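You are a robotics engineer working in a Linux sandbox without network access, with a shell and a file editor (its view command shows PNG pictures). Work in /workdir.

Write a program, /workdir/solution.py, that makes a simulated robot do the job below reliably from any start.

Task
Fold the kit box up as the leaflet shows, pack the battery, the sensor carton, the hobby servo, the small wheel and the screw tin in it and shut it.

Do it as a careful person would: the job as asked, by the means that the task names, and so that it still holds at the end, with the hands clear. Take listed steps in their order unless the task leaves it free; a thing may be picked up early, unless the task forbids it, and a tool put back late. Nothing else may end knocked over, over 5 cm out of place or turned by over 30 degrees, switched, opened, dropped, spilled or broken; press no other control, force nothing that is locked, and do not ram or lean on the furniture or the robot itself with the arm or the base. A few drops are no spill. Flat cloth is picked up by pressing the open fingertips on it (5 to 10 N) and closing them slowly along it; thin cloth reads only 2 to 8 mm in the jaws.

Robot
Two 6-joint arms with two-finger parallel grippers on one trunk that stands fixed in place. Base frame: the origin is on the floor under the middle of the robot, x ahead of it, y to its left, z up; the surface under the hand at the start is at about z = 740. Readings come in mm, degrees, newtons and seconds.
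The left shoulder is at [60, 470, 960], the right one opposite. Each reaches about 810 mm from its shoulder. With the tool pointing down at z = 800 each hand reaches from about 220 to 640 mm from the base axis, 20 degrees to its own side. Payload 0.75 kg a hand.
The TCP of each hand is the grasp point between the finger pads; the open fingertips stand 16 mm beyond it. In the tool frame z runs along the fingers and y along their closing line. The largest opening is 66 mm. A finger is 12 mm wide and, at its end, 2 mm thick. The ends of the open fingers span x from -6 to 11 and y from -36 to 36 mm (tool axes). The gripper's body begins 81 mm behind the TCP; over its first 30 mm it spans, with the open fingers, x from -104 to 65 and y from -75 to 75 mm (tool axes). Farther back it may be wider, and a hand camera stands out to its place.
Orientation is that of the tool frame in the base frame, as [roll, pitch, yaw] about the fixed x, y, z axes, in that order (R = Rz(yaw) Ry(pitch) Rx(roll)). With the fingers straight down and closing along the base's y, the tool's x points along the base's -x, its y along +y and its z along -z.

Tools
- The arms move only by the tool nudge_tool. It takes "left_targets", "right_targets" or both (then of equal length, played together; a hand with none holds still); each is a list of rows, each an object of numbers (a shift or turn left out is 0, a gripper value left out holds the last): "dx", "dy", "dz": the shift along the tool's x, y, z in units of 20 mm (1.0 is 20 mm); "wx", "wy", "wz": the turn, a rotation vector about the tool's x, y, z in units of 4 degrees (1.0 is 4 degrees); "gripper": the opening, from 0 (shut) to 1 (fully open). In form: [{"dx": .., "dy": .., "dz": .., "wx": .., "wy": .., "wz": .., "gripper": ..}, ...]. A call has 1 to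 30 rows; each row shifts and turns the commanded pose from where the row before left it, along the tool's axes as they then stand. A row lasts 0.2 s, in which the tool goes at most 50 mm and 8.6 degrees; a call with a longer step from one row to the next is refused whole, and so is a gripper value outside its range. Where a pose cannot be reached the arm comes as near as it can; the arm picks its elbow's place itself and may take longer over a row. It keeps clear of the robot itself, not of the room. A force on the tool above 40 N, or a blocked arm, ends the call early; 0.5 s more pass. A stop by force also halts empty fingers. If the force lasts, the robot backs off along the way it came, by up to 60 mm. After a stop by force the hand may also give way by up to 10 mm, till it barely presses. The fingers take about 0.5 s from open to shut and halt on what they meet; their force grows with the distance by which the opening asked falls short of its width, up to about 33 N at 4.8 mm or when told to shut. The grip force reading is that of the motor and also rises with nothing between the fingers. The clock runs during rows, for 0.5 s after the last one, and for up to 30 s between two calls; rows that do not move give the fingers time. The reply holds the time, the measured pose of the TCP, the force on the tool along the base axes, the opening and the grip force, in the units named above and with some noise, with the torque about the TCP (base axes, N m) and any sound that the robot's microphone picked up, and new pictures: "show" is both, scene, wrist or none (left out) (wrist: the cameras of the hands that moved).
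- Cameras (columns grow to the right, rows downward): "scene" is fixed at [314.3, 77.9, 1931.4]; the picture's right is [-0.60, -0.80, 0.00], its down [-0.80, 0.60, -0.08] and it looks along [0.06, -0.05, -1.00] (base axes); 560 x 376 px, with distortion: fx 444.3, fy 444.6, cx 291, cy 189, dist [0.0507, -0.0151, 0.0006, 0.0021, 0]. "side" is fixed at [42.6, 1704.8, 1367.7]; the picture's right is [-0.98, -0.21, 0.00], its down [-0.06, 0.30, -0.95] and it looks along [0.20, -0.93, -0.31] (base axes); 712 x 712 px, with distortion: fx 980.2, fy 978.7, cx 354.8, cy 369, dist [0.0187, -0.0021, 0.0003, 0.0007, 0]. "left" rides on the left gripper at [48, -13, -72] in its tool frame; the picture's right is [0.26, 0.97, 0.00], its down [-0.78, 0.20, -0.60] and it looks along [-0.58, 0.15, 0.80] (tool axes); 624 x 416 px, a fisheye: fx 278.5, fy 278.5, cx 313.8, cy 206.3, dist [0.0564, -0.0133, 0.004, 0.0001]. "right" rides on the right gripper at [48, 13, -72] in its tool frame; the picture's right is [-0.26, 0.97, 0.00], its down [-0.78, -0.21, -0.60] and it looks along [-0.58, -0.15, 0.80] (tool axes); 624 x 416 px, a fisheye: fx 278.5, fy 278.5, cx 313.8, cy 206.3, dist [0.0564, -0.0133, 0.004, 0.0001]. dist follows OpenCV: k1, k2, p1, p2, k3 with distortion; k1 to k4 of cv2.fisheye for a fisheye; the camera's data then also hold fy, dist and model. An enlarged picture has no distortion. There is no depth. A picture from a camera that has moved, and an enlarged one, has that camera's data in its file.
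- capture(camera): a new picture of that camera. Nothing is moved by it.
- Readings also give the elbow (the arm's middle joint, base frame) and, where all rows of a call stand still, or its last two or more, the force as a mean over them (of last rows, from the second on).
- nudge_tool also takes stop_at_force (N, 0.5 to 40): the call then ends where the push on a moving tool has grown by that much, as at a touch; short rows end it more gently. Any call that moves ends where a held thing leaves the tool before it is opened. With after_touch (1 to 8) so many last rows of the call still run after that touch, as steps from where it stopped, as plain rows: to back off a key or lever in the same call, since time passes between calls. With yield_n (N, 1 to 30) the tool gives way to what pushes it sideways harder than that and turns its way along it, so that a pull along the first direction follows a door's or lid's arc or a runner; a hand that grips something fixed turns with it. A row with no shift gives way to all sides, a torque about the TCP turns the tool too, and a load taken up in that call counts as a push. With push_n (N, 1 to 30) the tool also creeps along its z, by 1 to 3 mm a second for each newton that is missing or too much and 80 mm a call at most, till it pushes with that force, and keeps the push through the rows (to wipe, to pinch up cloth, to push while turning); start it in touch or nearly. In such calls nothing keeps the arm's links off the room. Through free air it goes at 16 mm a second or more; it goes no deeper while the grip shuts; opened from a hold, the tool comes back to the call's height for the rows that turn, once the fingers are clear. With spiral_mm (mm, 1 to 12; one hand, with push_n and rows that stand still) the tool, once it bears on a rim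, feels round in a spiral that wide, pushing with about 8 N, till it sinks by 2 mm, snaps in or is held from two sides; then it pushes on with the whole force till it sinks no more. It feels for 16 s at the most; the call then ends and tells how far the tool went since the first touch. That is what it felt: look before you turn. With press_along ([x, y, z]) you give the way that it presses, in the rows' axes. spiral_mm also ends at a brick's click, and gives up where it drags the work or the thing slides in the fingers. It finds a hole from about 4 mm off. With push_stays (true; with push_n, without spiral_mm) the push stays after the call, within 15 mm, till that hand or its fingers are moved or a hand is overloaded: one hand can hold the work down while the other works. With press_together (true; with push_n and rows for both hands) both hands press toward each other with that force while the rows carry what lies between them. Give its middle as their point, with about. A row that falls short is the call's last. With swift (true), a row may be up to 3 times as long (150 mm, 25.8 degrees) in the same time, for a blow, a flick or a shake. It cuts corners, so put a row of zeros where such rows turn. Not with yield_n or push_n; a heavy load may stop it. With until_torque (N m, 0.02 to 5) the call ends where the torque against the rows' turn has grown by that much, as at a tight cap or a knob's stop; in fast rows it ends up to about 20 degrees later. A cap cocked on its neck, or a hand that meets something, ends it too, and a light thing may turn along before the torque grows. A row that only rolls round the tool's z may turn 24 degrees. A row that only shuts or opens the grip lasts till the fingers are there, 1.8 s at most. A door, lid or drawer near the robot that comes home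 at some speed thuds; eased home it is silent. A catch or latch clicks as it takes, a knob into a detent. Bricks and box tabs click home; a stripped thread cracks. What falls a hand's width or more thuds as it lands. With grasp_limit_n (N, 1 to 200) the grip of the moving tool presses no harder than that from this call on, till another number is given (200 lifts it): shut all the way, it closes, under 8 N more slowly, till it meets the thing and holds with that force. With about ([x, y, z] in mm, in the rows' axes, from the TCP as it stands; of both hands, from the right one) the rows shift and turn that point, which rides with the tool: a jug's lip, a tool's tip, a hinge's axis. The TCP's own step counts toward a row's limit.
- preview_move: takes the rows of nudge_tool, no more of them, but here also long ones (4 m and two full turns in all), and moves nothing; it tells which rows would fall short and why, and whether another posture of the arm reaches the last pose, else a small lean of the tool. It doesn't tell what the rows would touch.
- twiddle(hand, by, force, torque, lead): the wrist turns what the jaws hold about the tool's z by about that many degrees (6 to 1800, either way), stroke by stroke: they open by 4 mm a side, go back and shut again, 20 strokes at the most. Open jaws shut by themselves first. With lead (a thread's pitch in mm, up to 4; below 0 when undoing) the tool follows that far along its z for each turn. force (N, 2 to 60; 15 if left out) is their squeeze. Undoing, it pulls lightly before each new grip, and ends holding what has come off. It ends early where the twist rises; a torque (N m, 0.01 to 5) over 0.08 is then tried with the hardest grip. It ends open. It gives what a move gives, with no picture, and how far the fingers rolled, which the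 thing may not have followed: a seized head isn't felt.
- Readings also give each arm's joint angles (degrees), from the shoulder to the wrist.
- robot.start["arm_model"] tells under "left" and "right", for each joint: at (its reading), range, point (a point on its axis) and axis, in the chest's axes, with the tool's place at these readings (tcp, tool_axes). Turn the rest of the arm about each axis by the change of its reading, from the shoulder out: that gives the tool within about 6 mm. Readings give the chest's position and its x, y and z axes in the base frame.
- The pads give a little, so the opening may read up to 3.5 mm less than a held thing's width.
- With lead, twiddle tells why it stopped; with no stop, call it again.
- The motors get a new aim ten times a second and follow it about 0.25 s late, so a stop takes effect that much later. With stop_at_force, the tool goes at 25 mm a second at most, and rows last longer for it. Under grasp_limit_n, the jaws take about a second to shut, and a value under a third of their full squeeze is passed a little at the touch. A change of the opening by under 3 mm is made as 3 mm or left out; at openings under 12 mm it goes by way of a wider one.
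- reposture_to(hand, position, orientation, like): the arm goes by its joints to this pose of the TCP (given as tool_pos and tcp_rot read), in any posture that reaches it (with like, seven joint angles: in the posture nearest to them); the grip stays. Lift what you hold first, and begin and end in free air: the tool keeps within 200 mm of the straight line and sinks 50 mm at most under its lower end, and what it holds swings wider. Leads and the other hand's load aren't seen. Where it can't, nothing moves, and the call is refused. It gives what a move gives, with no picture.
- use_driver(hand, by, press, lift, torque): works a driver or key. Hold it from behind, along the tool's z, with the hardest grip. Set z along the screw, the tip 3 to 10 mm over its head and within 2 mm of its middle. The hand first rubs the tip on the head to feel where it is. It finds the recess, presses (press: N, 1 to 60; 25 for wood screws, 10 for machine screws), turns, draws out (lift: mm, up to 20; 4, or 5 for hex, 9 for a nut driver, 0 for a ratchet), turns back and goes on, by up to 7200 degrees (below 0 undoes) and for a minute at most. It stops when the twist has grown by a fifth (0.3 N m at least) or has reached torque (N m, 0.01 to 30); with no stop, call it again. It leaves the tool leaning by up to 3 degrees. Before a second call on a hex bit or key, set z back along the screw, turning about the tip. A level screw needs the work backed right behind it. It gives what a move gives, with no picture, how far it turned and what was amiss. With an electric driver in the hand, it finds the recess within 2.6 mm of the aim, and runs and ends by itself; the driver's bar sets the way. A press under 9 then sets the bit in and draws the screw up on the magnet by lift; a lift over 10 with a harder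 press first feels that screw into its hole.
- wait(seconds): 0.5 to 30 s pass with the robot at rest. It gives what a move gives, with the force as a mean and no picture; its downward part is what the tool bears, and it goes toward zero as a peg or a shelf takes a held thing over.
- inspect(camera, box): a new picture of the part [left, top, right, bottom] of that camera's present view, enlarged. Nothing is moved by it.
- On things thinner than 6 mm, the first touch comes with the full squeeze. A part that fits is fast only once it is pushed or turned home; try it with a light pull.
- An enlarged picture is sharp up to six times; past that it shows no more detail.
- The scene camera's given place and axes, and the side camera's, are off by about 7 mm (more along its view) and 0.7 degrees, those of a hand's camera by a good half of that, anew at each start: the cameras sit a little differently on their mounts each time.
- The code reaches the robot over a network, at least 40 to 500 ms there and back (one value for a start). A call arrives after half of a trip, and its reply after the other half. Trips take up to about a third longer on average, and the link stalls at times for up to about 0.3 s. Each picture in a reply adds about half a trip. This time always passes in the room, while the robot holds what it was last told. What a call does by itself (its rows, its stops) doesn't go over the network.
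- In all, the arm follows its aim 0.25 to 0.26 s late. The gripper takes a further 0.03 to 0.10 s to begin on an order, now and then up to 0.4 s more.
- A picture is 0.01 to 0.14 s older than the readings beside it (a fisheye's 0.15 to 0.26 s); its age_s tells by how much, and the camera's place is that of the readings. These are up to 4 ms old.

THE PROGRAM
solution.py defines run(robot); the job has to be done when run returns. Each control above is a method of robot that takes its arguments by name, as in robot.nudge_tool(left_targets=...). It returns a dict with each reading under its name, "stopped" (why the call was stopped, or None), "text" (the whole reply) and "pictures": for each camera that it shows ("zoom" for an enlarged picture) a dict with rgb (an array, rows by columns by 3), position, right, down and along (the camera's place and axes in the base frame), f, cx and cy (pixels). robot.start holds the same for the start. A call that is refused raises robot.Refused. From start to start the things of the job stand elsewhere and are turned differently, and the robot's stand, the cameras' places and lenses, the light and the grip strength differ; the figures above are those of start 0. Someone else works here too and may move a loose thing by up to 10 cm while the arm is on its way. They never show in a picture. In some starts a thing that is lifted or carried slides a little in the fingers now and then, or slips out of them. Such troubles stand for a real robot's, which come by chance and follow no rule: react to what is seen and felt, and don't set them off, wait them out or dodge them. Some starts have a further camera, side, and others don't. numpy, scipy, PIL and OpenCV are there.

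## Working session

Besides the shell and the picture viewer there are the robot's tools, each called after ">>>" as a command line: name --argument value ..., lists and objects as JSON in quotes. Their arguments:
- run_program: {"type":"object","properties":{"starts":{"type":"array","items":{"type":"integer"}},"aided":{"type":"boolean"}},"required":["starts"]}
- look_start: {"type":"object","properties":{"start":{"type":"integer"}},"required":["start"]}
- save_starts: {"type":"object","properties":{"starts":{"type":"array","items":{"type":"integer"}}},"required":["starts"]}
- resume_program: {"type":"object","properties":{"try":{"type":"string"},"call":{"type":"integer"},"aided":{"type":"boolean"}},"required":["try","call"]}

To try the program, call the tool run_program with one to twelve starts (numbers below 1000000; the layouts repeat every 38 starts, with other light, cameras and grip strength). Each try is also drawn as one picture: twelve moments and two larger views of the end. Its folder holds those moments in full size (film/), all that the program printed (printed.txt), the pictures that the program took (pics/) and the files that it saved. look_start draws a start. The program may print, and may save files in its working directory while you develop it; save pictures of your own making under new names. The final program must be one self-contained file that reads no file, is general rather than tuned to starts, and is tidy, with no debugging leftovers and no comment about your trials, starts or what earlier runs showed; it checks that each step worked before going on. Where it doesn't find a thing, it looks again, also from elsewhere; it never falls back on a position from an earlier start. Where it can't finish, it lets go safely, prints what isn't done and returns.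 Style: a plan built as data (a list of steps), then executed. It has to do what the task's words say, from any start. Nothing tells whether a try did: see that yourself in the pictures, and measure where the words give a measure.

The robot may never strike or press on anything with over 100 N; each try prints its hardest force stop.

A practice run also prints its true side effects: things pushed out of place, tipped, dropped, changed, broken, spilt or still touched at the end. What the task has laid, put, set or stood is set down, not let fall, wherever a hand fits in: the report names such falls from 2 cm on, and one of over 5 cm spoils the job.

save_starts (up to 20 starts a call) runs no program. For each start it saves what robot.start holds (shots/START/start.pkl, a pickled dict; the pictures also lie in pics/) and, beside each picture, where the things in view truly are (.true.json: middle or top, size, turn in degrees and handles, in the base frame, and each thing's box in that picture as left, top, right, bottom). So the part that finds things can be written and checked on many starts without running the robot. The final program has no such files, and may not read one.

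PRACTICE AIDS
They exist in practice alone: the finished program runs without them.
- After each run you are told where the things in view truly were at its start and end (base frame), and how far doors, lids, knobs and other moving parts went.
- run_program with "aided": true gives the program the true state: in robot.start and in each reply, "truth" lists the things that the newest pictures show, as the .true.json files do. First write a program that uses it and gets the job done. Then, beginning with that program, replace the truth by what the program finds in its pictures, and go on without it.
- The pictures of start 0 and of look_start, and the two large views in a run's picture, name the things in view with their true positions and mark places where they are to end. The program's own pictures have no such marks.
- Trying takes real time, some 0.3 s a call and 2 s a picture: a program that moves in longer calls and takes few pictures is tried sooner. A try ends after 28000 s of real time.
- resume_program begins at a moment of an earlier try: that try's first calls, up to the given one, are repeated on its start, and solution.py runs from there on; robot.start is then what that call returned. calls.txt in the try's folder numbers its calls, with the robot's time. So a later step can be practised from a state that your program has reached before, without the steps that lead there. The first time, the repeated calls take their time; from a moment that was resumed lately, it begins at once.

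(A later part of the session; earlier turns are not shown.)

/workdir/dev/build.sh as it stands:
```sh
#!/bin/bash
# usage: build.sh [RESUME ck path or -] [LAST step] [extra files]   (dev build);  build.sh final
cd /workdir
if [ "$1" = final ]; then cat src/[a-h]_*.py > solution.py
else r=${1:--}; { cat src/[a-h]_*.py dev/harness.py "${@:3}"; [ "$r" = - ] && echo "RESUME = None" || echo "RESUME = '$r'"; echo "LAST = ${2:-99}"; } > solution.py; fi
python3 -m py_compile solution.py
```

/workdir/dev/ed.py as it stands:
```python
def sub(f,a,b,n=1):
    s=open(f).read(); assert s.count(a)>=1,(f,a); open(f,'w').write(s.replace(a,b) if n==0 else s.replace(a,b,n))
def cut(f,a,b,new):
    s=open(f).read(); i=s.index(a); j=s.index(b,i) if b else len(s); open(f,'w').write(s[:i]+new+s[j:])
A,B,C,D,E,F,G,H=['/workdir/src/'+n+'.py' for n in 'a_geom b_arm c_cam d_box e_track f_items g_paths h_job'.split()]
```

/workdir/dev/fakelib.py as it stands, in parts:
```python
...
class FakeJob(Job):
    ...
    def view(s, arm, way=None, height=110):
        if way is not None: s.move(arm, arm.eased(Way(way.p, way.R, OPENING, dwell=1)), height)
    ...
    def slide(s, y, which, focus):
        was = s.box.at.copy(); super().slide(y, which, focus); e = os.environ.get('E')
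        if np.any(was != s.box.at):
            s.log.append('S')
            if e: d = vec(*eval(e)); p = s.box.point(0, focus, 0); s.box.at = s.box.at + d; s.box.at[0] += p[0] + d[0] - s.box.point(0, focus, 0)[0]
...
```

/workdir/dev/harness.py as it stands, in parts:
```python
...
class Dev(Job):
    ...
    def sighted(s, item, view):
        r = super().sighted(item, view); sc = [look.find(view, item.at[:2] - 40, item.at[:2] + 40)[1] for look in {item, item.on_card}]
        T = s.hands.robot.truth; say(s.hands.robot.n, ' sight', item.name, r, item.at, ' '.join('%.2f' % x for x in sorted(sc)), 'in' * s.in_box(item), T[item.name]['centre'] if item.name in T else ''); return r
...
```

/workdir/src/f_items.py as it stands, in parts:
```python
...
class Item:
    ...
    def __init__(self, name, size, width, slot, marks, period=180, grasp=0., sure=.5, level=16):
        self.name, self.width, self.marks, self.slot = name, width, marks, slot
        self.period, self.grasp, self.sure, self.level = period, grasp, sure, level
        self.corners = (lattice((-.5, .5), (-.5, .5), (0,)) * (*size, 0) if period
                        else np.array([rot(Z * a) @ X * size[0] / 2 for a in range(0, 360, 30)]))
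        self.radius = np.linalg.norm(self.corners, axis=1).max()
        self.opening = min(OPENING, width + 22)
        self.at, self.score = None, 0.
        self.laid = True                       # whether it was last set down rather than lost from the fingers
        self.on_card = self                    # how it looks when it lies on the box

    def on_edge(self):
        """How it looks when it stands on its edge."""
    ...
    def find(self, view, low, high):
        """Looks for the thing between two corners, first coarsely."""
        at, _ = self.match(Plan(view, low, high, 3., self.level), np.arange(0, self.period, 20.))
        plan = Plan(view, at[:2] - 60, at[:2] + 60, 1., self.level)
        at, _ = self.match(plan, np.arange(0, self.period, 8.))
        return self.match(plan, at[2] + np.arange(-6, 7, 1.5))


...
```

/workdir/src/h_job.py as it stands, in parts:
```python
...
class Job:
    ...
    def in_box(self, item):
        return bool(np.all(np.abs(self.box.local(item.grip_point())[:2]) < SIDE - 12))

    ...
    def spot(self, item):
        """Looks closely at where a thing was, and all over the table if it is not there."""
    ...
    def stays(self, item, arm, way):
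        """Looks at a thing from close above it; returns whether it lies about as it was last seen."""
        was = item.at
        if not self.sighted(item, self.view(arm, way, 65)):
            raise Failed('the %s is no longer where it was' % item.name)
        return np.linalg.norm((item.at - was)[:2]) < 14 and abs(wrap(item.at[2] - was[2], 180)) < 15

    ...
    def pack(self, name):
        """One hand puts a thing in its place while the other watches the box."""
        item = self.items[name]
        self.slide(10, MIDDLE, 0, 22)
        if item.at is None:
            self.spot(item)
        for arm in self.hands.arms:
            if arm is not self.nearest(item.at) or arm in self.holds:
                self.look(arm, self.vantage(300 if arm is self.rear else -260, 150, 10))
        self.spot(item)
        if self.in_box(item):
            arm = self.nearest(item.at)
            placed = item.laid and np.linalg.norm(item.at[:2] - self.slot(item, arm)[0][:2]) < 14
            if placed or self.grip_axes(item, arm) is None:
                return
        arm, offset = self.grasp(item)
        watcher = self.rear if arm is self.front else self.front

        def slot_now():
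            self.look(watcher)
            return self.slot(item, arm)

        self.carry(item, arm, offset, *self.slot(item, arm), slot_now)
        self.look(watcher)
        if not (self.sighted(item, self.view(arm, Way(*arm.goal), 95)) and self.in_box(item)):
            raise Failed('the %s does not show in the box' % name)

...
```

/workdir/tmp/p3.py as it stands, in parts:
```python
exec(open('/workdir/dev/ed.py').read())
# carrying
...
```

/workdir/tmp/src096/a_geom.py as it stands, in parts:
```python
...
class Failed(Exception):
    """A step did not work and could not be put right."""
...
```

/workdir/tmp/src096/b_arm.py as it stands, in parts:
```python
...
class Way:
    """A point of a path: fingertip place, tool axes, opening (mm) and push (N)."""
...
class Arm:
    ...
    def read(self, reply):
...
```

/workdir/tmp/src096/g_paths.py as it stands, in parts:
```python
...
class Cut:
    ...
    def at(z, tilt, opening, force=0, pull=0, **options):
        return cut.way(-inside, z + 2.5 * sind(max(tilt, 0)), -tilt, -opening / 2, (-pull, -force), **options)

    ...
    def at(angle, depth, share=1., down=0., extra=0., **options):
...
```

View /workdir/tmp/a.png

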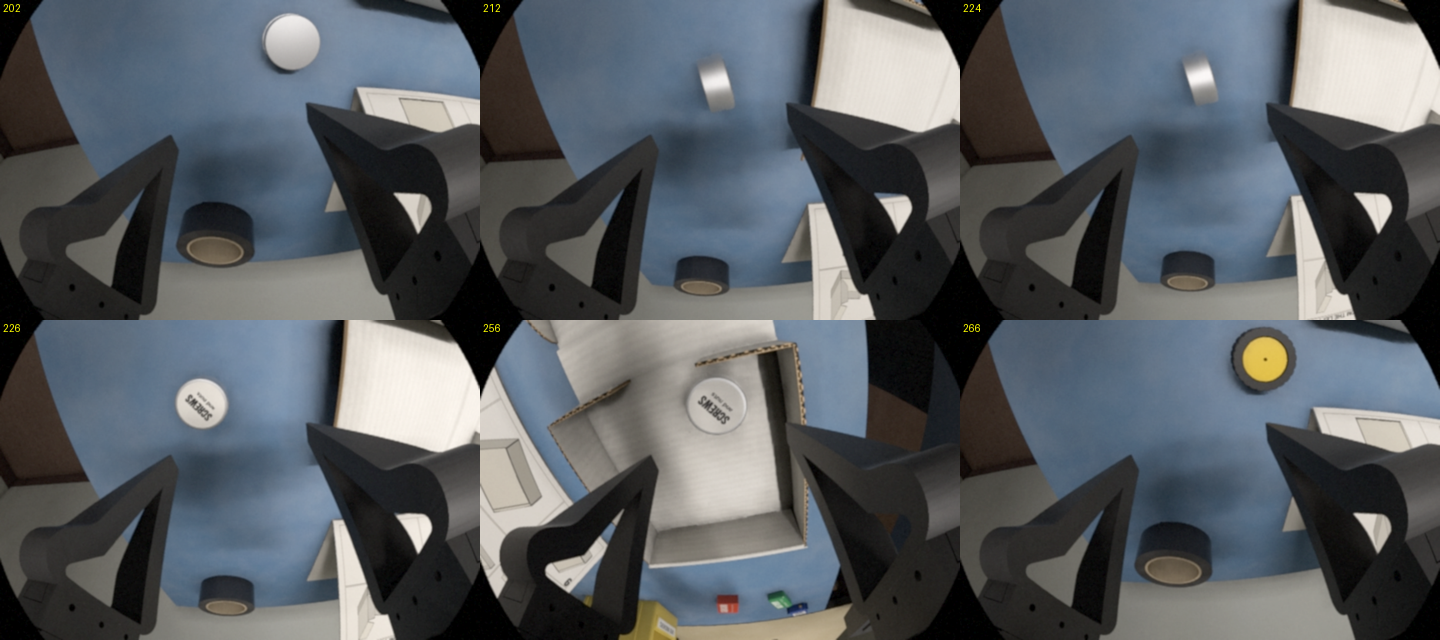

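```bash
cd /workdir; cat > tmp/p.py <<'EOF'
exec(open('/workdir/dev/ed.py').read())
sub(H,"""        if item.at is None:
            self.spot(item)
        for arm""","""        if item.at is None or not item.laid:
            self.spot(item)
        for arm""")
sub(H,"""        if not (self.sighted(item, self.view(arm, Way(*arm.goal), 95)) and self.in_box(item)):
            raise""","""        shows = self.sighted(item, self.view(arm, Way(*arm.goal), 95))
        if not (self.in_box(item) and (shows or item.bare)):
            raise""")
sub(H,"""        was = item.at
        if not self.sighted(item, self.view(arm, way, 65)):
            raise Failed('the %s is no longer where it was' % item.name)
""","""        was, view = item.at, self.view(arm, way, 65)
        if not self.sighted(item, view):
            raise Failed('the %s is no longer where it was' % item.name)
        item.bare = item.on_card is not item and item.on_card.find(view, item.at[:2] - 9, item.at[:2] + 9)[1] < .7
""")
sub(F,"""        self.on_card = self                    # how it looks when it lies on the box
""","""        self.on_card = self                    # how it looks when it lies on the box
        self.bare = False                      # whether it lies with a side up that does not show against the card
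""")
EOF
python3 tmp/p.py; cat dev/fakeall.sh; cat dev/fakelib.py; cat dev/fake.py
```

```text
cd /workdir; (python3 dev/fake.py $(seq 0 2 37) > tmp/f0.txt & python3 dev/fake.py $(seq 1 2 37) > tmp/f1.txt; wait); grep -h FAILED tmp/f[01].txt | cut -c1-200; cat tmp/f[01].txt | grep -v FAILED | sed 's/.*|| //' | tr ';' '\n' | sed 's/^ //' | sort | uniq -c; echo moves $(cat tmp/f[01].txt | grep -o -- '->' | wc -l)
# kinematic check of the whole plan on the 38 layouts: reach, joint limits, gaps between the hands, hands vs items
exec(open('/workdir/dev/off.py').read())
for f in sorted(glob.glob('/workdir/src/[g-h]_*.py')): exec(open(f).read())
src = open('/workdir/dev/fold2.py').read(); exec(src[:src.index('class Cut')])
import traceback
def links(arm, q):
    p, R, P, A = arm.chain(q); return np.vstack([P[2] + np.outer(np.linspace(0, 1, 8), P[4] - P[2])]), p, R
class FakeHands(Hands):
    def __init__(s, robot): super().__init__(robot); s.worst = {}; s.tag = ''; s.t = 0; s.job = None
    def note(s, key, v, lim):
        if v < lim:
            k = (s.tag, key); s.worst[k] = min(s.worst.get(k, 1e9), v)
            if os.environ.get('V'): print('   ', s.tag, key, int(v), *[(a.name[0], s.job.box.local(a.tip()).astype(int), (a.pose()[1][:, 0] @ s.job.box.R).round(1)) for a in s.arms])
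    def body(s, arm):
        return room([BODY], *arm.fk(arm.q + arm.lead(arm.q, np.zeros(6), arm.push), False), 0)
    def call(s, tool, **k):
        s.t += k.get('seconds', 0) + .5
    def swing(s, arm, p, R, like):
        q = arm.ik(p, R, like)
        if q is None or not arm.allowed(q): raise Failed('swing')
        arm.q = q; arm.goal = p, R; arm.push = np.zeros(3); s.t += 3
    def play(s, tracks, **k):
        n = max(map(len, tracks.values())); s.t += n * .2 + .9 * np.ceil(n / 30)
        for i in range(n):
            for arm, tr in tracks.items():
                arm.q, arm.grip, arm.push = tr[min(i, len(tr) - 1)]; arm.width = arm.grip
                if arm.grip == 0 and s.job.gripped.get(arm): arm.width = s.job.gripped[arm]
                elif arm.grip and i == n - 1: s.job.gripped.pop(arm, None)
                s.note(arm.name + ' q5', arm.q[4], 12); s.note(arm.name + ' q3', arm.q[2], 18); s.note('body', s.body(arm), 3); s.note('room', room(arm.furniture[1:], *arm.pose(), arm.grip), 10)
            if i % 2 and i < n - 1: continue
            (fa, pa, Ra), (fb, pb, Rb) = links(s.left, s.left.q), links(s.right, s.right.q)
            if np.linalg.norm(pa - pb) < 450:
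                A = hand_points(s.left, pa, Ra, s.left.width); B = hand_points(s.right, pb, Rb, s.right.width)
                s.note('gap', min(hand_gap(s.left, pa, Ra, s.left.width, B), hand_gap(s.right, pb, Rb, s.right.width, A), hand_gap(s.left, pa, Ra, 0, fb, False) - 25, hand_gap(s.right, pb, Rb, 0, fa, False) - 25), 15)
            for arm in tracks:
                p, R = arm.pose()
                if p[2] < TABLE + 26:
                    for it in s.job.items.values():
                        if it.name not in s.tag and 'room' not in s.tag and 'pack' not in s.tag and 'shut' not in s.tag: s.note('item ' + it.name, min(np.linalg.norm((p + e * R[:, 1] * arm.width / 2 - it.at)[:2]) for e in (1, -1)) - it.radius, 10)
class FakeJob(Job):
    def __init__(s, robot, T):
        super().__init__(robot); s.hands = FakeHands(robot); s.hands.job = s; s.T = T; s.gripped = {}; s.log = []
    def view(s, arm, way=None, height=110):
        if way is not None: s.move(arm, arm.eased(Way(way.p, way.R, OPENING, dwell=1)), height)
    def look(s, arm, *ways, creases=(), folds=None, height=110):
        for way in ways: s.view(arm, way, height)
        if 'back' in creases:
            s.lids = getattr(s, 'lids', 0) + 1; s.box.fold.update(zip(('back', 'lid'), [(0, 0), (9, 3), (50, 28), (90, 90)][s.lids - 1]))
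    def gauge_gap(s):
        s.look(s.front, s.vantage(-130, 130, 27, 100), height=80); s.view(s.front, s.vantage(-190, 50, 30), 80)
        return 104 if s.box.fold['lid'] < 80 else 55, vec(-268, 106)
    def survey(s):
        b = s.T['kit box']; s.box.at = vec(*b['centre'][:2], b['yaw'])
        s.near = 1 if cosd(s.box.at[2]) < 0 else -1; s.front, s.rear = s.hands.arms[::s.near]
        v = View(s.hands.robot.start['pictures']['scene']); pl = Plan(v, *TOP, 10., 0); s.stand = find_stand(v)[1]
        t = pl.maps['table'] > .6; y = pl.maps['yellow'] > .6; e = np.flatnonzero(t[:55].sum(1) < 16).max() + 1
        if find_bin(y) is None: y[74:90, 118:130] = True
        t[:e] = False; t[e:e + 42, 8:-12] = ~y[e:e + 42, 8:-12]; s.seen = {'table': t, 'yellow': y}; s.lay_out(); s.log.append('x %d %d edge %d' % (s.window[FAR][1] - 12, s.window[NEAR][1] - 12, e * 10 - 150))
        for n, it in s.items.items():
            t = s.T[n]; it.at = vec(*t['centre'][:2], t['yaw'] + 90 * (n == 'hobby servo')); it.find = lambda *a, it=it: (it.at.copy(), 1.)
        s.hands.move({arm: arm.route(Way(vec(300, arm.side * 380, 990), aim(-Z, -X), OPENING), 150) for arm in s.hands.arms})
    def free_places(s, item, arm, *k):
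        p = super().free_places(item, arm, *k); s.log.append('%s %s->%s' % (item.name.split()[-1], item.at[:2].astype(int), p[0, :2].astype(int))); return p
    def rake(s, item, arm):
        s.log.append('RAKE'); super().rake(item, arm); s.log.append('%s' % item.at[:2].astype(int))
    def slide(s, y, which, focus):
        was = s.box.at.copy(); super().slide(y, which, focus); e = os.environ.get('E')
        if np.any(was != s.box.at):
            s.log.append('S')
            if e: d = vec(*eval(e)); p = s.box.point(0, focus, 0); s.box.at = s.box.at + d; s.box.at[0] += p[0] + d[0] - s.box.point(0, focus, 0)[0]
    def move(s, arm, ways, height=None, **k):
        if k.get('grasp_limit_n') == 25: s.gripped[arm] = s.cur.width - 1
        if k.get('grasp_limit_n') == 200 and height == 130: s.gripped[arm] = 8
        if isinstance(ways, list) and any(abs(w.push[2] + 27) < .1 for w in ways) and 'inner' in s.hands.tag: s.hands.clicks += 2
        super().move(arm, ways, height, **k)
    def grasp(s, item): s.cur = item; return super().grasp(item)
class R_: Refused = KeyError
exec(open('/workdir/dev/fakelib.py').read())
for i in ([int(a) for a in sys.argv[1:]] or range(38)):
    r = R_(); r.start = pickle.load(open(f'/workdir/shots/{i}/start.pkl', 'rb')); job = FakeJob(r, util.truth(i)); times = []
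    try:
        for label, step, *args in PLAN:
            job.hands.tag = label; t = job.hands.t; job.box.loose = []; getattr(job, step.__name__)(*args); times.append(int(job.hands.t - t))
    except Failed as e: print(i, 'FAILED', label, e, [l.lineno for l in traceback.extract_tb(e.__traceback__)])
    print(i, '%ds' % job.hands.t, '; '.join(job.log), '||', '; '.join('%s: %s %.0f' % (*k, v) for k, v in job.hands.worst.items()), flush=True)
    if len(sys.argv) == 2: print(times)
```

```bash
cd /workdir; python3 - <<'EOF'
exec(open('/workdir/dev/ed.py').read())
f='/workdir/dev/fakelib.py'
sub(f,"def slide(s, y, which, focus):","def slide(s, y, which, focus, slack=0):")
sub(f,"super().slide(y, which, focus);","super().slide(y, which, focus, slack);")
sub(f,"it.find = lambda *a, it=it: (it.at.copy(), 1.)","it.find = it.on_card.find = lambda *a, it=it: (it.at.copy(), 1.)")
sub(f,"        if k.get('grasp_limit_n') == 200 and height == 130","        if k.get('grasp_limit_n') == 20: s.gripped[arm] = 8\n        if k.get('grasp_limit_n') == 200 and height == 130")
EOF
dev/build.sh; time OMP_NUM_THREADS=1 bash dev/fakeall.sh
```

```text
     37 fold down the inner wall: gap 10
      1 fold down the inner wall: gap 11
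     38 fold up the far side: gap 13
     38 fold up the far wing: gap 14
moves 68
real	5m3.185s
user	9m44.116s
sys	0m0.937s
```

```bash
cd /workdir; dev/build.sh final; awk 'length>120' solution.py; python3 -m pyflakes solution.py 2>&1 | head; cp solution.py tmp/final105.py; cp -r src tmp/src105
```

```text
python3.13: No module named pyflakes
```

>>> run_program --starts '[216,224,225,226,227,228,229,230,231,232,233,234]'

```text
start 216: the program ran to its end; ended at 1008 s after 284 calls; force stops 0; side effects: none; picture: runs/105_start216/film.png
truly, at the start (base frame, mm): kit box middle [471.0, 143.0, 741.0], turned 168.0 degrees; battery middle [345.0, 443.0, 749.0], turned 130.0 degrees; kit box inside top [471.0, 141.0, 743.0], turned 168.0 degrees; sensor carton middle [467.0, 542.0, 750.0], turned -9.0 degrees; hobby servo middle [558.0, 436.0, 750.0], turned 84.0 degrees; small wheel middle [563.0, -297.0, 750.0], turned -73.0 degrees; screw tin middle [324.0, -390.0, 750.0], turned 87.0 degrees; kit box right front ear middle [382.0, 287.0, 741.0], turned to -0.0 degrees (shut 90.0, open 0.0); kit box wall top middle [504.0, 292.0, 741.0], turned to -0.0 degrees (shut 90.0, open 0.0); kit box front wall middle [498.0, 263.0, 741.0], turned to -0.0 degrees (shut 90.0, open 0.0); kit box inner wall middle [510.0, 321.0, 741.0], turned to -0.0 degrees (shut 90.0, open 0.0); kit box right side middle [356.0, 168.0, 741.0], turned to 0.0 degrees (shut 90.0, open 0.0); kit box right lid wing middle [314.0, -74.0, 741.0], turned to 0.0 degrees (shut 90.0, open 0.0); kit box right back ear middle [330.0, 48.0, 741.0], turned to 0.0 degrees (shut 90.0, open 0.0); kit box lid middle [420.0, -93.0, 741.0], turned to 0.0 degrees (shut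 90.0, open 0.0); kit box back wall middle [445.0, 22.0, 741.0], turned to -0.0 degrees (shut 90.0, open 0.0)
truly, at the end (base frame, mm): kit box middle [409.0, 24.0, 741.0], turned 180.0 degrees; battery middle [382.0, 20.0, 752.0], turned 180.0 degrees; kit box inside top [409.0, 22.0, 743.0], turned 180.0 degrees; sensor carton middle [447.0, 67.0, 753.0], turned -90.0 degrees; hobby servo middle [376.0, 72.0, 753.0], turned 0.0 degrees; small wheel middle [442.0, -25.0, 753.0], turned -2.0 degrees; screw tin middle [374.0, -35.0, 753.0], turned 131.0 degrees; kit box wall top middle [409.0, 117.0, 795.0], turned to 89.1 degrees (shut 90.0, open 0.0); kit box front wall middle [409.0, 121.0, 768.0], turned to 89.5 degrees (shut 90.0, open 0.0); kit box inner wall middle [409.0, 113.0, 769.0], turned to 90.1 degrees (shut 90.0, open 0.0); kit box lid flap middle [409.0, 109.0, 766.0], turned to 85.5 degrees (shut 90.0, open 0.0); kit box left front ear middle [471.0, 117.0, 767.0], turned to 89.6 degrees (shut 90.0, open 0.0); kit box right front ear middle [348.0, 117.0, 767.0], turned to 89.6 degrees (shut 90.0, open 0.0); kit box lid middle [409.0, 17.0, 791.0], turned to 94.3 degrees (shut 90.0, open 0.0); kit box left lid wing middle [493.0, 19.0, 770.0], turned to 99.8 degrees (shut 90.0, open 0.0); kit box left side middle [500.0, 24.0, 768.0], turned to 91.1 degrees (shut 90.0, open 0.0)
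truly, parts that move: kit box right front ear turns from 90 (shut) to 0 (open) degrees: -0 at the start, -72.6 to 152.9 on the way, 89.6 at the end; kit box wall top turns from 90 (shut) to 0 (open) degrees: -0 at the start, -0.1 to 95.6 on the way, 89.1 at the end; kit box front wall turns from 90 (shut) to 0 (open) degrees: -0 at the start, -0.2 to 90.5 on the way, 89.5 at the end; kit box inner wall turns from 90 (shut) to 0 (open) degrees: -0 at the start, -0 to 100.4 on the way, 90.1 at the end; kit box right side turns from 90 (shut) to 0 (open) degrees: 0 at the start, 0 to 159.1 on the way, 91.2 at the end; kit box right lid wing turns from 90 (shut) to 0 (open) degrees: 0 at the start, 0 to 162.1 on the way, 95.7 at the end; kit box right back ear turns from 90 (shut) to 0 (open) degrees: 0 at the start, -72.5 to 155.7 on the way, 89.5 at the end; kit box lid turns from 90 (shut) to 0 (open) degrees: 0 at the start, -2.8 to 94.3 on the way, 94.3 at the end
The box is folded, packed and shut.

start 224: the program ran to its end; ended at 1036 s after 301 calls; force stops 0; side effects: none; picture: runs/105_start224/film.png
truly, at the start (base frame, mm): kit box middle [427.0, 87.0, 741.0], turned 174.0 degrees; battery middle [496.0, 342.0, 749.0], turned -53.0 degrees; kit box inside top [427.0, 85.0, 743.0], turned 174.0 degrees; sensor carton middle [500.0, 442.0, 750.0], turned 97.0 degrees; hobby servo middle [330.0, 379.0, 750.0], turned 30.0 degrees; small wheel middle [472.0, -437.0, 750.0], turned 101.0 degrees; screw tin middle [645.0, -208.0, 750.0], turned 30.0 degrees; kit box right lid wing middle [294.0, -145.0, 741.0], turned to 0.0 degrees (shut 90.0, open 0.0); kit box right back ear middle [297.0, -23.0, 741.0], turned to 0.0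 degrees (shut 90.0, open 0.0); kit box back wall middle [414.0, -36.0, 741.0], turned to -0.0 degrees (shut 90.0, open 0.0); kit box lid middle [401.0, -153.0, 741.0], turned to 0.0 degrees (shut 90.0, open 0.0); kit box inner wall middle [447.0, 268.0, 741.0], turned to -0.0 degrees (shut 90.0, open 0.0); kit box wall top middle [444.0, 239.0, 741.0], turned to -0.0 degrees (shut 90.0, open 0.0); kit box front wall middle [441.0, 209.0, 741.0], turned to -0.0 degrees (shut 90.0, open 0.0); kit box lid flap middle [389.0, -266.0, 741.0], turned to 0.0 degrees (shut 90.0, open 0.0); kit box right side middle [310.0, 99.0, 741.0], turned to 0.0 degrees (shut 90.0, open 0.0)
truly, at the end (base frame, mm): kit box middle [414.0, 34.0, 741.0], turned 178.0 degrees; battery middle [382.0, 28.0, 752.0], turned -2.0 degrees; kit box inside top [414.0, 32.0, 743.0], turned 178.0 degrees; sensor carton middle [450.0, 75.0, 753.0], turned 88.0 degrees; hobby servo middle [378.0, 82.0, 753.0], turned -2.0 degrees; small wheel middle [447.0, -13.0, 753.0], turned -173.0 degrees; screw tin middle [375.0, -23.0, 753.0], turned 96.0 degrees; kit box wall top middle [418.0, 127.0, 795.0], turned to 81.9 degrees (shut 90.0, open 0.0); kit box front wall middle [418.0, 131.0, 768.0], turned to 89.5 degrees (shut 90.0, open 0.0); kit box inner wall middle [418.0, 124.0, 769.0], turned to 97.3 degrees (shut 90.0, open 0.0); kit box lid flap middle [417.0, 119.0, 767.0], turned to 86.0 degrees (shut 90.0, open 0.0); kit box right front ear middle [356.0, 130.0, 768.0], turned to 89.6 degrees (shut 90.0, open 0.0); kit box left front ear middle [479.0, 125.0, 767.0], turned to 89.6 degrees (shut 90.0, open 0.0); kit box lid middle [414.0, 27.0, 792.0], turned to 93.8 degrees (shut 90.0,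 open 0.0); kit box right lid wing middle [329.0, 33.0, 771.0], turned to 96.0 degrees (shut 90.0, open 0.0); kit box right side middle [323.0, 37.0, 768.0], turned to 90.6 degrees (shut 90.0, open 0.0)
truly, parts that move: kit box right lid wing turns from 90 (shut) to 0 (open) degrees: 0 at the start, 0 to 161.9 on the way, 96 at the end; kit box right back ear turns from 90 (shut) to 0 (open) degrees: 0 at the start, -72.1 to 157.5 on the way, 91 at the end; kit box back wall turns from 90 (shut) to 0 (open) degrees: -0 at the start, -0.2 to 90.5 on the way, 87.8 at the end; kit box lid turns from 90 (shut) to 0 (open) degrees: 0 at the start, -2.7 to 93.8 on the way, 93.8 at the end; kit box inner wall turns from 90 (shut) to 0 (open) degrees: -0 at the start, -0 to 100.1 on the way, 97.3 at the end; kit box wall top turns from 90 (shut) to 0 (open) degrees: -0 at the start, -0.4 to 94.9 on the way, 81.9 at the end; kit box front wall turns from 90 (shut) to 0 (open) degrees: -0 at the start, -0.2 to 90.5 on the way, 89.5 at the end; kit box lid flap turns from 90 (shut) to 0 (open) degrees: 0 at the start, 0 to 131.8 on the way, 86 at the end
Trouble trying to pack the battery: the battery is not properly in the fingers
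The box is folded, packed and shut.

start 225: the program ran to its end; ended at 1059 s after 321 calls; force stops 0; side effects: none; picture: runs/105_start225/film.png
truly, at the start (base frame, mm): kit box middle [489.0, 211.0, 741.0], turned 160.0 degrees; battery middle [596.0, 436.0, 749.0], turned -86.0 degrees; kit box inside top [489.0, 209.0, 743.0], turned 160.0 degrees; sensor carton middle [555.0, 569.0, 750.0], turned -85.0 degrees; hobby servo middle [428.0, 490.0, 750.0], turned 177.0 degrees; small wheel middle [410.0, -303.0, 750.0], turned 156.0 degrees; screw tin middle [297.0, -195.0, 750.0], turned 145.0 degrees; kit box right lid wing middle [304.0, 18.0, 741.0], turned to 0.0 degrees (shut 90.0, open 0.0); kit box lid middle [406.0, -16.0, 741.0], turned to 0.0 degrees (shut 90.0, open 0.0); kit box right back ear middle [336.0, 137.0, 741.0], turned to 0.0 degrees (shut 90.0, open 0.0); kit box lid flap middle [367.0, -122.0, 741.0], turned to 0.0 degrees (shut 90.0, open 0.0); kit box back wall middle [447.0, 95.0, 741.0], turned to -0.0 degrees (shut 90.0, open 0.0); kit box left lid wing middle [506.0, -56.0, 741.0], turned to 0.0 degrees (shut 90.0, open 0.0); kit box right side middle [378.0, 252.0, 741.0], turned to 0.0 degrees (shut 90.0, open 0.0); kit box left back ear middle [558.0, 55.0, 741.0], turned to 0.0 degrees (shut 90.0, open 0.0); kit box left side middle [600.0, 170.0, 741.0], turned to 0.0 degrees (shut 90.0, open 0.0)
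truly, at the end (base frame, mm): kit box middle [412.0, 36.0, 741.0], turned 179.0 degrees; battery middle [380.0, 32.0, 752.0], turned 179.0 degrees; kit box inside top [412.0, 34.0, 743.0], turned 179.0 degrees; sensor carton middle [447.0, 75.0, 753.0], turned 89.0 degrees; hobby servo middle [374.0, 84.0, 753.0], turned -4.0 degrees; small wheel middle [449.0, -16.0, 753.0], turned 170.0 degrees; screw tin middle [379.0, -24.0, 753.0], turned -176.0 degrees; kit box wall top middle [414.0, 129.0, 795.0], turned to 82.6 degrees (shut 90.0, open 0.0); kit box front wall middle [414.0, 133.0, 768.0], turned to 89.5 degrees (shut 90.0, open 0.0); kit box inner wall middle [414.0, 126.0, 769.0], turned to 96.6 degrees (shut 90.0, open 0.0); kit box lid flap middle [413.0, 121.0, 766.0], turned to 86.3 degrees (shut 90.0, open 0.0); kit box right front ear middle [352.0, 130.0, 767.0], turned to 89.6 degrees (shut 90.0, open 0.0); kit box left front ear middle [476.0, 128.0, 768.0], turned to 89.6 degrees (shut 90.0, open 0.0); kit box lid middle [412.0, 29.0, 791.0], turned to 93.6 degrees (shut 90.0, open 0.0); kit box right lid wing middle [327.0, 34.0, 770.0], turned to 96.5 degrees (shut 90.0, open 0.0); kit box right side middle [321.0, 37.0, 768.0], turned to 91.0 degrees (shut 90.0, open 0.0)
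truly, parts that move: kit box right lid wing turns from 90 (shut) to 0 (open) degrees: 0 at the start, 0 to 162.8 on the way, 96.5 at the end; kit box lid turns from 90 (shut) to 0 (open) degrees: 0 at the start, -2.8 to 93.6 on the way, 93.6 at the end; kit box right back ear turns from 90 (shut) to 0 (open) degrees: 0 at the start, -72.3 to 154.5 on the way, 90 at the end; kit box lid flap turns from 90 (shut) to 0 (open) degrees: 0 at the start, 0 to 127.3 on the way, 86.3 at the end; kit box back wall turns from 90 (shut) to 0 (open) degrees: -0 at the start, -0.5 to 90.5 on the way, 88.4 at the end; kit box left lid wing turns from 90 (shut) to 0 (open) degrees: 0 at the start, 0 to 160.9 on the way, 94.3 at the end; kit box right side turns from 90 (shut) to 0 (open) degrees: 0 at the start, 0 to 159.1 on the way, 91 at the end; kit box left back ear turns from 90 (shut) to 0 (open) degrees: 0 at the start, -76 to 153.5 on the way, 89.5 at the end
The box is folded, packed and shut.

start 226: the program ran to its end; ended at 1006 s after 301 calls; force stops 1, the hardest at 54 N; side effects: none; picture: runs/105_start226/film.png
truly, at the start (base frame, mm): kit box middle [427.0, -110.0, 741.0], turned 27.0 degrees; battery middle [519.0, 293.0, 749.0], turned -134.0 degrees; kit box inside top [426.0, -109.0, 743.0], turned 27.0 degrees; sensor carton middle [442.0, 448.0, 750.0], turned 163.0 degrees; hobby servo middle [244.0, 313.0, 750.0], turned -58.0 degrees; small wheel middle [431.0, -508.0, 750.0], turned -90.0 degrees; screw tin middle [364.0, -365.0, 750.0], turned 83.0 degrees; kit box left front ear middle [377.0, -273.0, 741.0], turned to -0.0 degrees (shut 90.0, open 0.0); kit box front wall middle [482.0, -220.0, 741.0],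 turned to -0.0 degrees (shut 90.0, open 0.0); kit box left side middle [321.0, -164.0, 741.0], turned to 0.0 degrees (shut 90.0, open 0.0); kit box wall top middle [496.0, -247.0, 741.0], turned to -0.0 degrees (shut 90.0, open 0.0); kit box inner wall middle [509.0, -273.0, 741.0], turned to -0.0 degrees (shut 90.0, open 0.0); kit box right lid wing middle [412.0, 157.0, 741.0], turned to 0.0 degrees (shut 90.0, open 0.0); kit box lid middle [318.0, 105.0, 741.0], turned to 0.0 degrees (shut 90.0, open 0.0); kit box lid flap middle [266.0, 206.0, 741.0], turned to 0.0 degrees (shut 90.0, open 0.0); kit box right front ear middle [587.0, -166.0, 741.0], turned to -0.0 degrees (shut 90.0, open 0.0)
truly, at the end (base frame, mm): kit box middle [415.0, -31.0, 741.0], turned 2.0 degrees; battery middle [385.0, -24.0, 752.0], turned -179.0 degrees; kit box inside top [415.0, -30.0, 743.0], turned 2.0 degrees; sensor carton middle [451.0, 24.0, 753.0], turned 91.0 degrees; hobby servo middle [379.0, 25.0, 753.0], turned -178.0 degrees; small wheel middle [449.0, -71.0, 753.0], turned 7.0 degrees; screw tin middle [380.0, -80.0, 753.0], turned 154.0 degrees; kit box wall top middle [418.0, -125.0, 795.0], turned to 86.0 degrees (shut 90.0, open 0.0); kit box front wall middle [418.0, -128.0, 768.0], turned to 89.5 degrees (shut 90.0, open 0.0); kit box inner wall middle [418.0, -121.0, 769.0], turned to 93.2 degrees (shut 90.0, open 0.0); kit box lid flap middle [418.0, -116.0, 766.0], turned to 85.6 degrees (shut 90.0, open 0.0); kit box left front ear middle [356.0, -126.0, 767.0], turned to 89.6 degrees (shut 90.0, open 0.0); kit box right front ear middle [480.0, -123.0, 767.0], turned to 89.6 degrees (shut 90.0, open 0.0); kit box lid middle [415.0, -24.0, 791.0], turned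 to 94.2 degrees (shut 90.0, open 0.0); kit box left side middle [324.0, -34.0, 768.0], turned to 91.2 degrees (shut 90.0, open 0.0); kit box left lid wing middle [330.0, -29.0, 770.0], turned to 95.2 degrees (shut 90.0, open 0.0)
truly, parts that move: kit box left front ear turns from 90 (shut) to 0 (open) degrees: -0 at the start, -72.6 to 154.9 on the way, 89.6 at the end; kit box front wall turns from 90 (shut) to 0 (open) degrees: -0 at the start, -0.2 to 90.5 on the way, 89.5 at the end; kit box left side turns from 90 (shut) to 0 (open) degrees: 0 at the start, 0 to 159.1 on the way, 91.2 at the end; kit box wall top turns from 90 (shut) to 0 (open) degrees: -0 at the start, -0.1 to 96.6 on the way, 86 at the end; kit box inner wall turns from 90 (shut) to 0 (open) degrees: -0 at the start, -0 to 110.3 on the way, 93.2 at the end; kit box right lid wing turns from 90 (shut) to 0 (open) degrees: 0 at the start, 0 to 164.5 on the way, 96.7 at the end; kit box lid turns from 90 (shut) to 0 (open) degrees: 0 at the start, -2.7 to 94.2 on the way, 94.2 at the end; kit box lid flap turns from 90 (shut) to 0 (open) degrees: 0 at the start, 0 to 123 on the way, 85.6 at the end
Trouble trying to pack the battery: stopped in row 6 (left hand): the force on the tool passed its limit at 54 N (the readings are from after the stop); the commanded pose is now the measured one
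The box is folded, packed and shut.

start 227: the program ran to its end; ended at 1024 s after 315 calls; force stops 0; side effects: none; picture: runs/105_start227/film.png
truly, at the start (base frame, mm): kit box middle [394.0, -15.0, 741.0], turned 145.0 degrees; battery middle [263.0, 417.0, 749.0], turned 176.0 degrees; kit box inside top [393.0, -16.0, 743.0], turned 145.0 degrees; sensor carton middle [386.0, 287.0, 750.0], turned -95.0 degrees; hobby servo middle [245.0, 218.0, 750.0], turned 108.0 degrees; small wheel middle [344.0, -450.0, 750.0], turned 125.0 degrees; screw tin middle [489.0, -290.0, 750.0], turned 71.0 degrees; kit box back wall middle [324.0, -116.0, 741.0], turned to -0.0 degrees (shut 90.0, open 0.0); kit box left back ear middle [422.0, -182.0, 741.0], turned to 0.0 degrees (shut 90.0, open 0.0); kit box right back ear middle [227.0, -49.0, 741.0], turned to 0.0 degrees (shut 90.0, open 0.0); kit box lid middle [257.0, -213.0, 741.0], turned to 0.0 degrees (shut 90.0, open 0.0); kit box left side middle [491.0, -82.0, 741.0], turned to 0.0 degrees (shut 90.0, open 0.0); kit box right side middle [297.0, 52.0, 741.0], turned to 0.0 degrees (shut 90.0, open 0.0); kit box right front ear middle [366.0, 153.0, 741.0], turned to -0.0 degrees (shut 90.0, open 0.0); kit box left lid wing middle [344.0, -277.0, 741.0], turned to 0.0 degrees (shut 90.0, open 0.0); kit box right lid wing middle [166.0, -155.0, 741.0], turned to 0.0 degrees (shut 90.0, open 0.0)
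truly, at the end (base frame, mm): kit box middle [422.0, 31.0, 741.0], turned 179.0 degrees; battery middle [391.0, 26.0, 752.0], turned 179.0 degrees; kit box inside top [421.0, 30.0, 743.0], turned 179.0 degrees; sensor carton middle [455.0, 75.0, 753.0], turned -90.0 degrees; hobby servo middle [383.0, 75.0, 753.0], turned -1.0 degrees; small wheel middle [457.0, -20.0, 753.0], turned -150.0 degrees; screw tin middle [387.0, -25.0, 753.0], turned 175.0 degrees; kit box wall top middle [424.0, 125.0, 794.0], turned to 90.9 degrees (shut 90.0, open 0.0); kit box front wall middle [424.0, 128.0, 768.0], turned to 89.5 degrees (shut 90.0, open 0.0); kit box inner wall middle [424.0, 121.0, 768.0], turned to 88.3 degrees (shut 90.0, open 0.0); kit box lid flap middle [424.0, 116.0, 766.0], turned to 85.5 degrees (shut 90.0, open 0.0); kit box right front ear middle [362.0, 126.0, 767.0], turned to 89.6 degrees (shut 90.0, open 0.0); kit box left front ear middle [486.0, 123.0, 768.0], turned to 89.6 degrees (shut 90.0, open 0.0); kit box lid middle [421.0, 24.0, 791.0], turned to 94.3 degrees (shut 90.0, open 0.0); kit box right side middle [331.0, 33.0, 768.0], turned to 91.2 degrees (shut 90.0, open 0.0); kit box right lid wing middle [336.0, 29.0, 770.0], turned to 94.5 degrees (shut 90.0, open 0.0)
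truly, parts that move: kit box back wall turns from 90 (shut) to 0 (open) degrees: -0 at the start, -0.2 to 90.5 on the way, 87.8 at the end; kit box left back ear turns from 90 (shut) to 0 (open) degrees: 0 at the start, -77.4 to 155.7 on the way, 89.5 at the end; kit box right back ear turns from 90 (shut) to 0 (open) degrees: 0 at the start, -71.9 to 156.1 on the way, 90.2 at the end; kit box lid turns from 90 (shut) to 0 (open) degrees: 0 at the start, -2.6 to 94.3 on the way, 94.3 at the end; kit box left side turns from 90 (shut) to 0 (open) degrees: 0 at the start, 0 to 160.7 on the way, 89.4 at the end; kit box right side turns from 90 (shut) to 0 (open) degrees: 0 at the start, 0 to 158.9 on the way, 91.2 at the end; kit box right front ear turns from 90 (shut) to 0 (open) degrees: -0 at the start, -71.9 to 154.4 on the way, 89.6 at the end; kit box left lid wing turns from 90 (shut) to 0 (open) degrees: 0 at the start, 0 to 172 on the way, 101.3 at the end
The box is folded, packed and shut.

start 228: the program ran to its end; ended at 1036 s after 291 calls; force stops 0; side effects: none; picture: runs/105_start228/film.png
truly, at the start (base frame, mm): kit box middle [410.0, 48.0, 741.0], turned 179.0 degrees; battery middle [540.0, 304.0, 749.0], turned 128.0 degrees; kit box inside top [410.0, 46.0, 743.0], turned 179.0 degrees; sensor carton middle [483.0, 406.0, 750.0], turned -41.0 degrees; hobby servo middle [301.0, 436.0, 750.0], turned 20.0 degrees; small wheel middle [341.0, -412.0, 750.0], turned 125.0 degrees; screw tin middle [435.0, -381.0, 750.0], turned 57.0 degrees; kit box right back ear middle [289.0, -72.0, 741.0], turned to 0.0 degrees (shut 90.0, open 0.0); kit box back wall middle [407.0, -76.0, 741.0], turned to -0.0 degrees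 (shut 90.0, open 0.0); kit box inner wall middle [415.0, 230.0, 741.0], turned to -0.0 degrees (shut 90.0, open 0.0); kit box right lid wing middle [296.0, -194.0, 741.0], turned to 0.0 degrees (shut 90.0, open 0.0); kit box lid middle [404.0, -194.0, 741.0], turned to 0.0 degrees (shut 90.0, open 0.0); kit box wall top middle [414.0, 201.0, 741.0], turned to -0.0 degrees (shut 90.0, open 0.0); kit box front wall middle [413.0, 171.0, 741.0], turned to -0.0 degrees (shut 90.0, open 0.0); kit box right side middle [292.0, 50.0, 741.0], turned to 0.0 degrees (shut 90.0, open 0.0); kit box left front ear middle [531.0, 167.0, 741.0], turned to -0.0 degrees (shut 90.0, open 0.0)
truly, at the end (base frame, mm): kit box middle [414.0, 43.0, 741.0], turned 178.0 degrees; battery middle [386.0, 36.0, 752.0], turned 178.0 degrees; kit box inside top [414.0, 41.0, 743.0], turned 178.0 degrees; sensor carton middle [451.0, 82.0, 753.0], turned -91.0 degrees; hobby servo middle [378.0, 91.0, 753.0], turned -2.0 degrees; small wheel middle [446.0, -9.0, 753.0], turned -157.0 degrees; screw tin middle [378.0, -16.0, 753.0], turned 72.0 degrees; kit box wall top middle [417.0, 136.0, 795.0], turned to 82.1 degrees (shut 90.0, open 0.0); kit box front wall middle [417.0, 139.0, 768.0], turned to 89.5 degrees (shut 90.0, open 0.0); kit box inner wall middle [417.0, 132.0, 769.0], turned to 97.0 degrees (shut 90.0, open 0.0); kit box lid flap middle [417.0, 128.0, 772.0], turned to 87.3 degrees (shut 90.0, open 0.0); kit box right front ear middle [355.0, 138.0, 767.0], turned to 89.6 degrees (shut 90.0, open 0.0); kit box left front ear middle [478.0, 134.0, 767.0], turned to 89.6 degrees (shut 90.0, open 0.0); kit box lid middle [414.0, 36.0, 794.0], turned to 92.5 degrees (shut 90.0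, open 0.0); kit box right lid wing middle [329.0, 41.0, 773.0], turned to 95.6 degrees (shut 90.0, open 0.0); kit box right side middle [323.0, 45.0, 768.0], turned to 91.0 degrees (shut 90.0, open 0.0)
truly, parts that move: kit box right back ear turns from 90 (shut) to 0 (open) degrees: 0 at the start, -71.8 to 156.8 on the way, 90.7 at the end; kit box back wall turns from 90 (shut) to 0 (open) degrees: -0 at the start, -0.2 to 90.5 on the way, 87.7 at the end; kit box inner wall turns from 90 (shut) to 0 (open) degrees: -0 at the start, -0 to 100.1 on the way, 97 at the end; kit box right lid wing turns from 90 (shut) to 0 (open) degrees: 0 at the start, 0 to 162 on the way, 95.6 at the end; kit box lid turns from 90 (shut) to 0 (open) degrees: 0 at the start, -2.8 to 92.5 on the way, 92.5 at the end; kit box wall top turns from 90 (shut) to 0 (open) degrees: -0 at the start, -0.1 to 96.4 on the way, 82.1 at the end; kit box front wall turns from 90 (shut) to 0 (open) degrees: -0 at the start, -0.1 to 90.5 on the way, 89.5 at the end; kit box right side turns from 90 (shut) to 0 (open) degrees: 0 at the start, 0 to 158.9 on the way, 91 at the end
The box is folded, packed and shut.

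start 229: the program ran to its end; ended at 1137 s after 337 calls; force stops 0; side effects: none; picture: runs/105_start229/film.png
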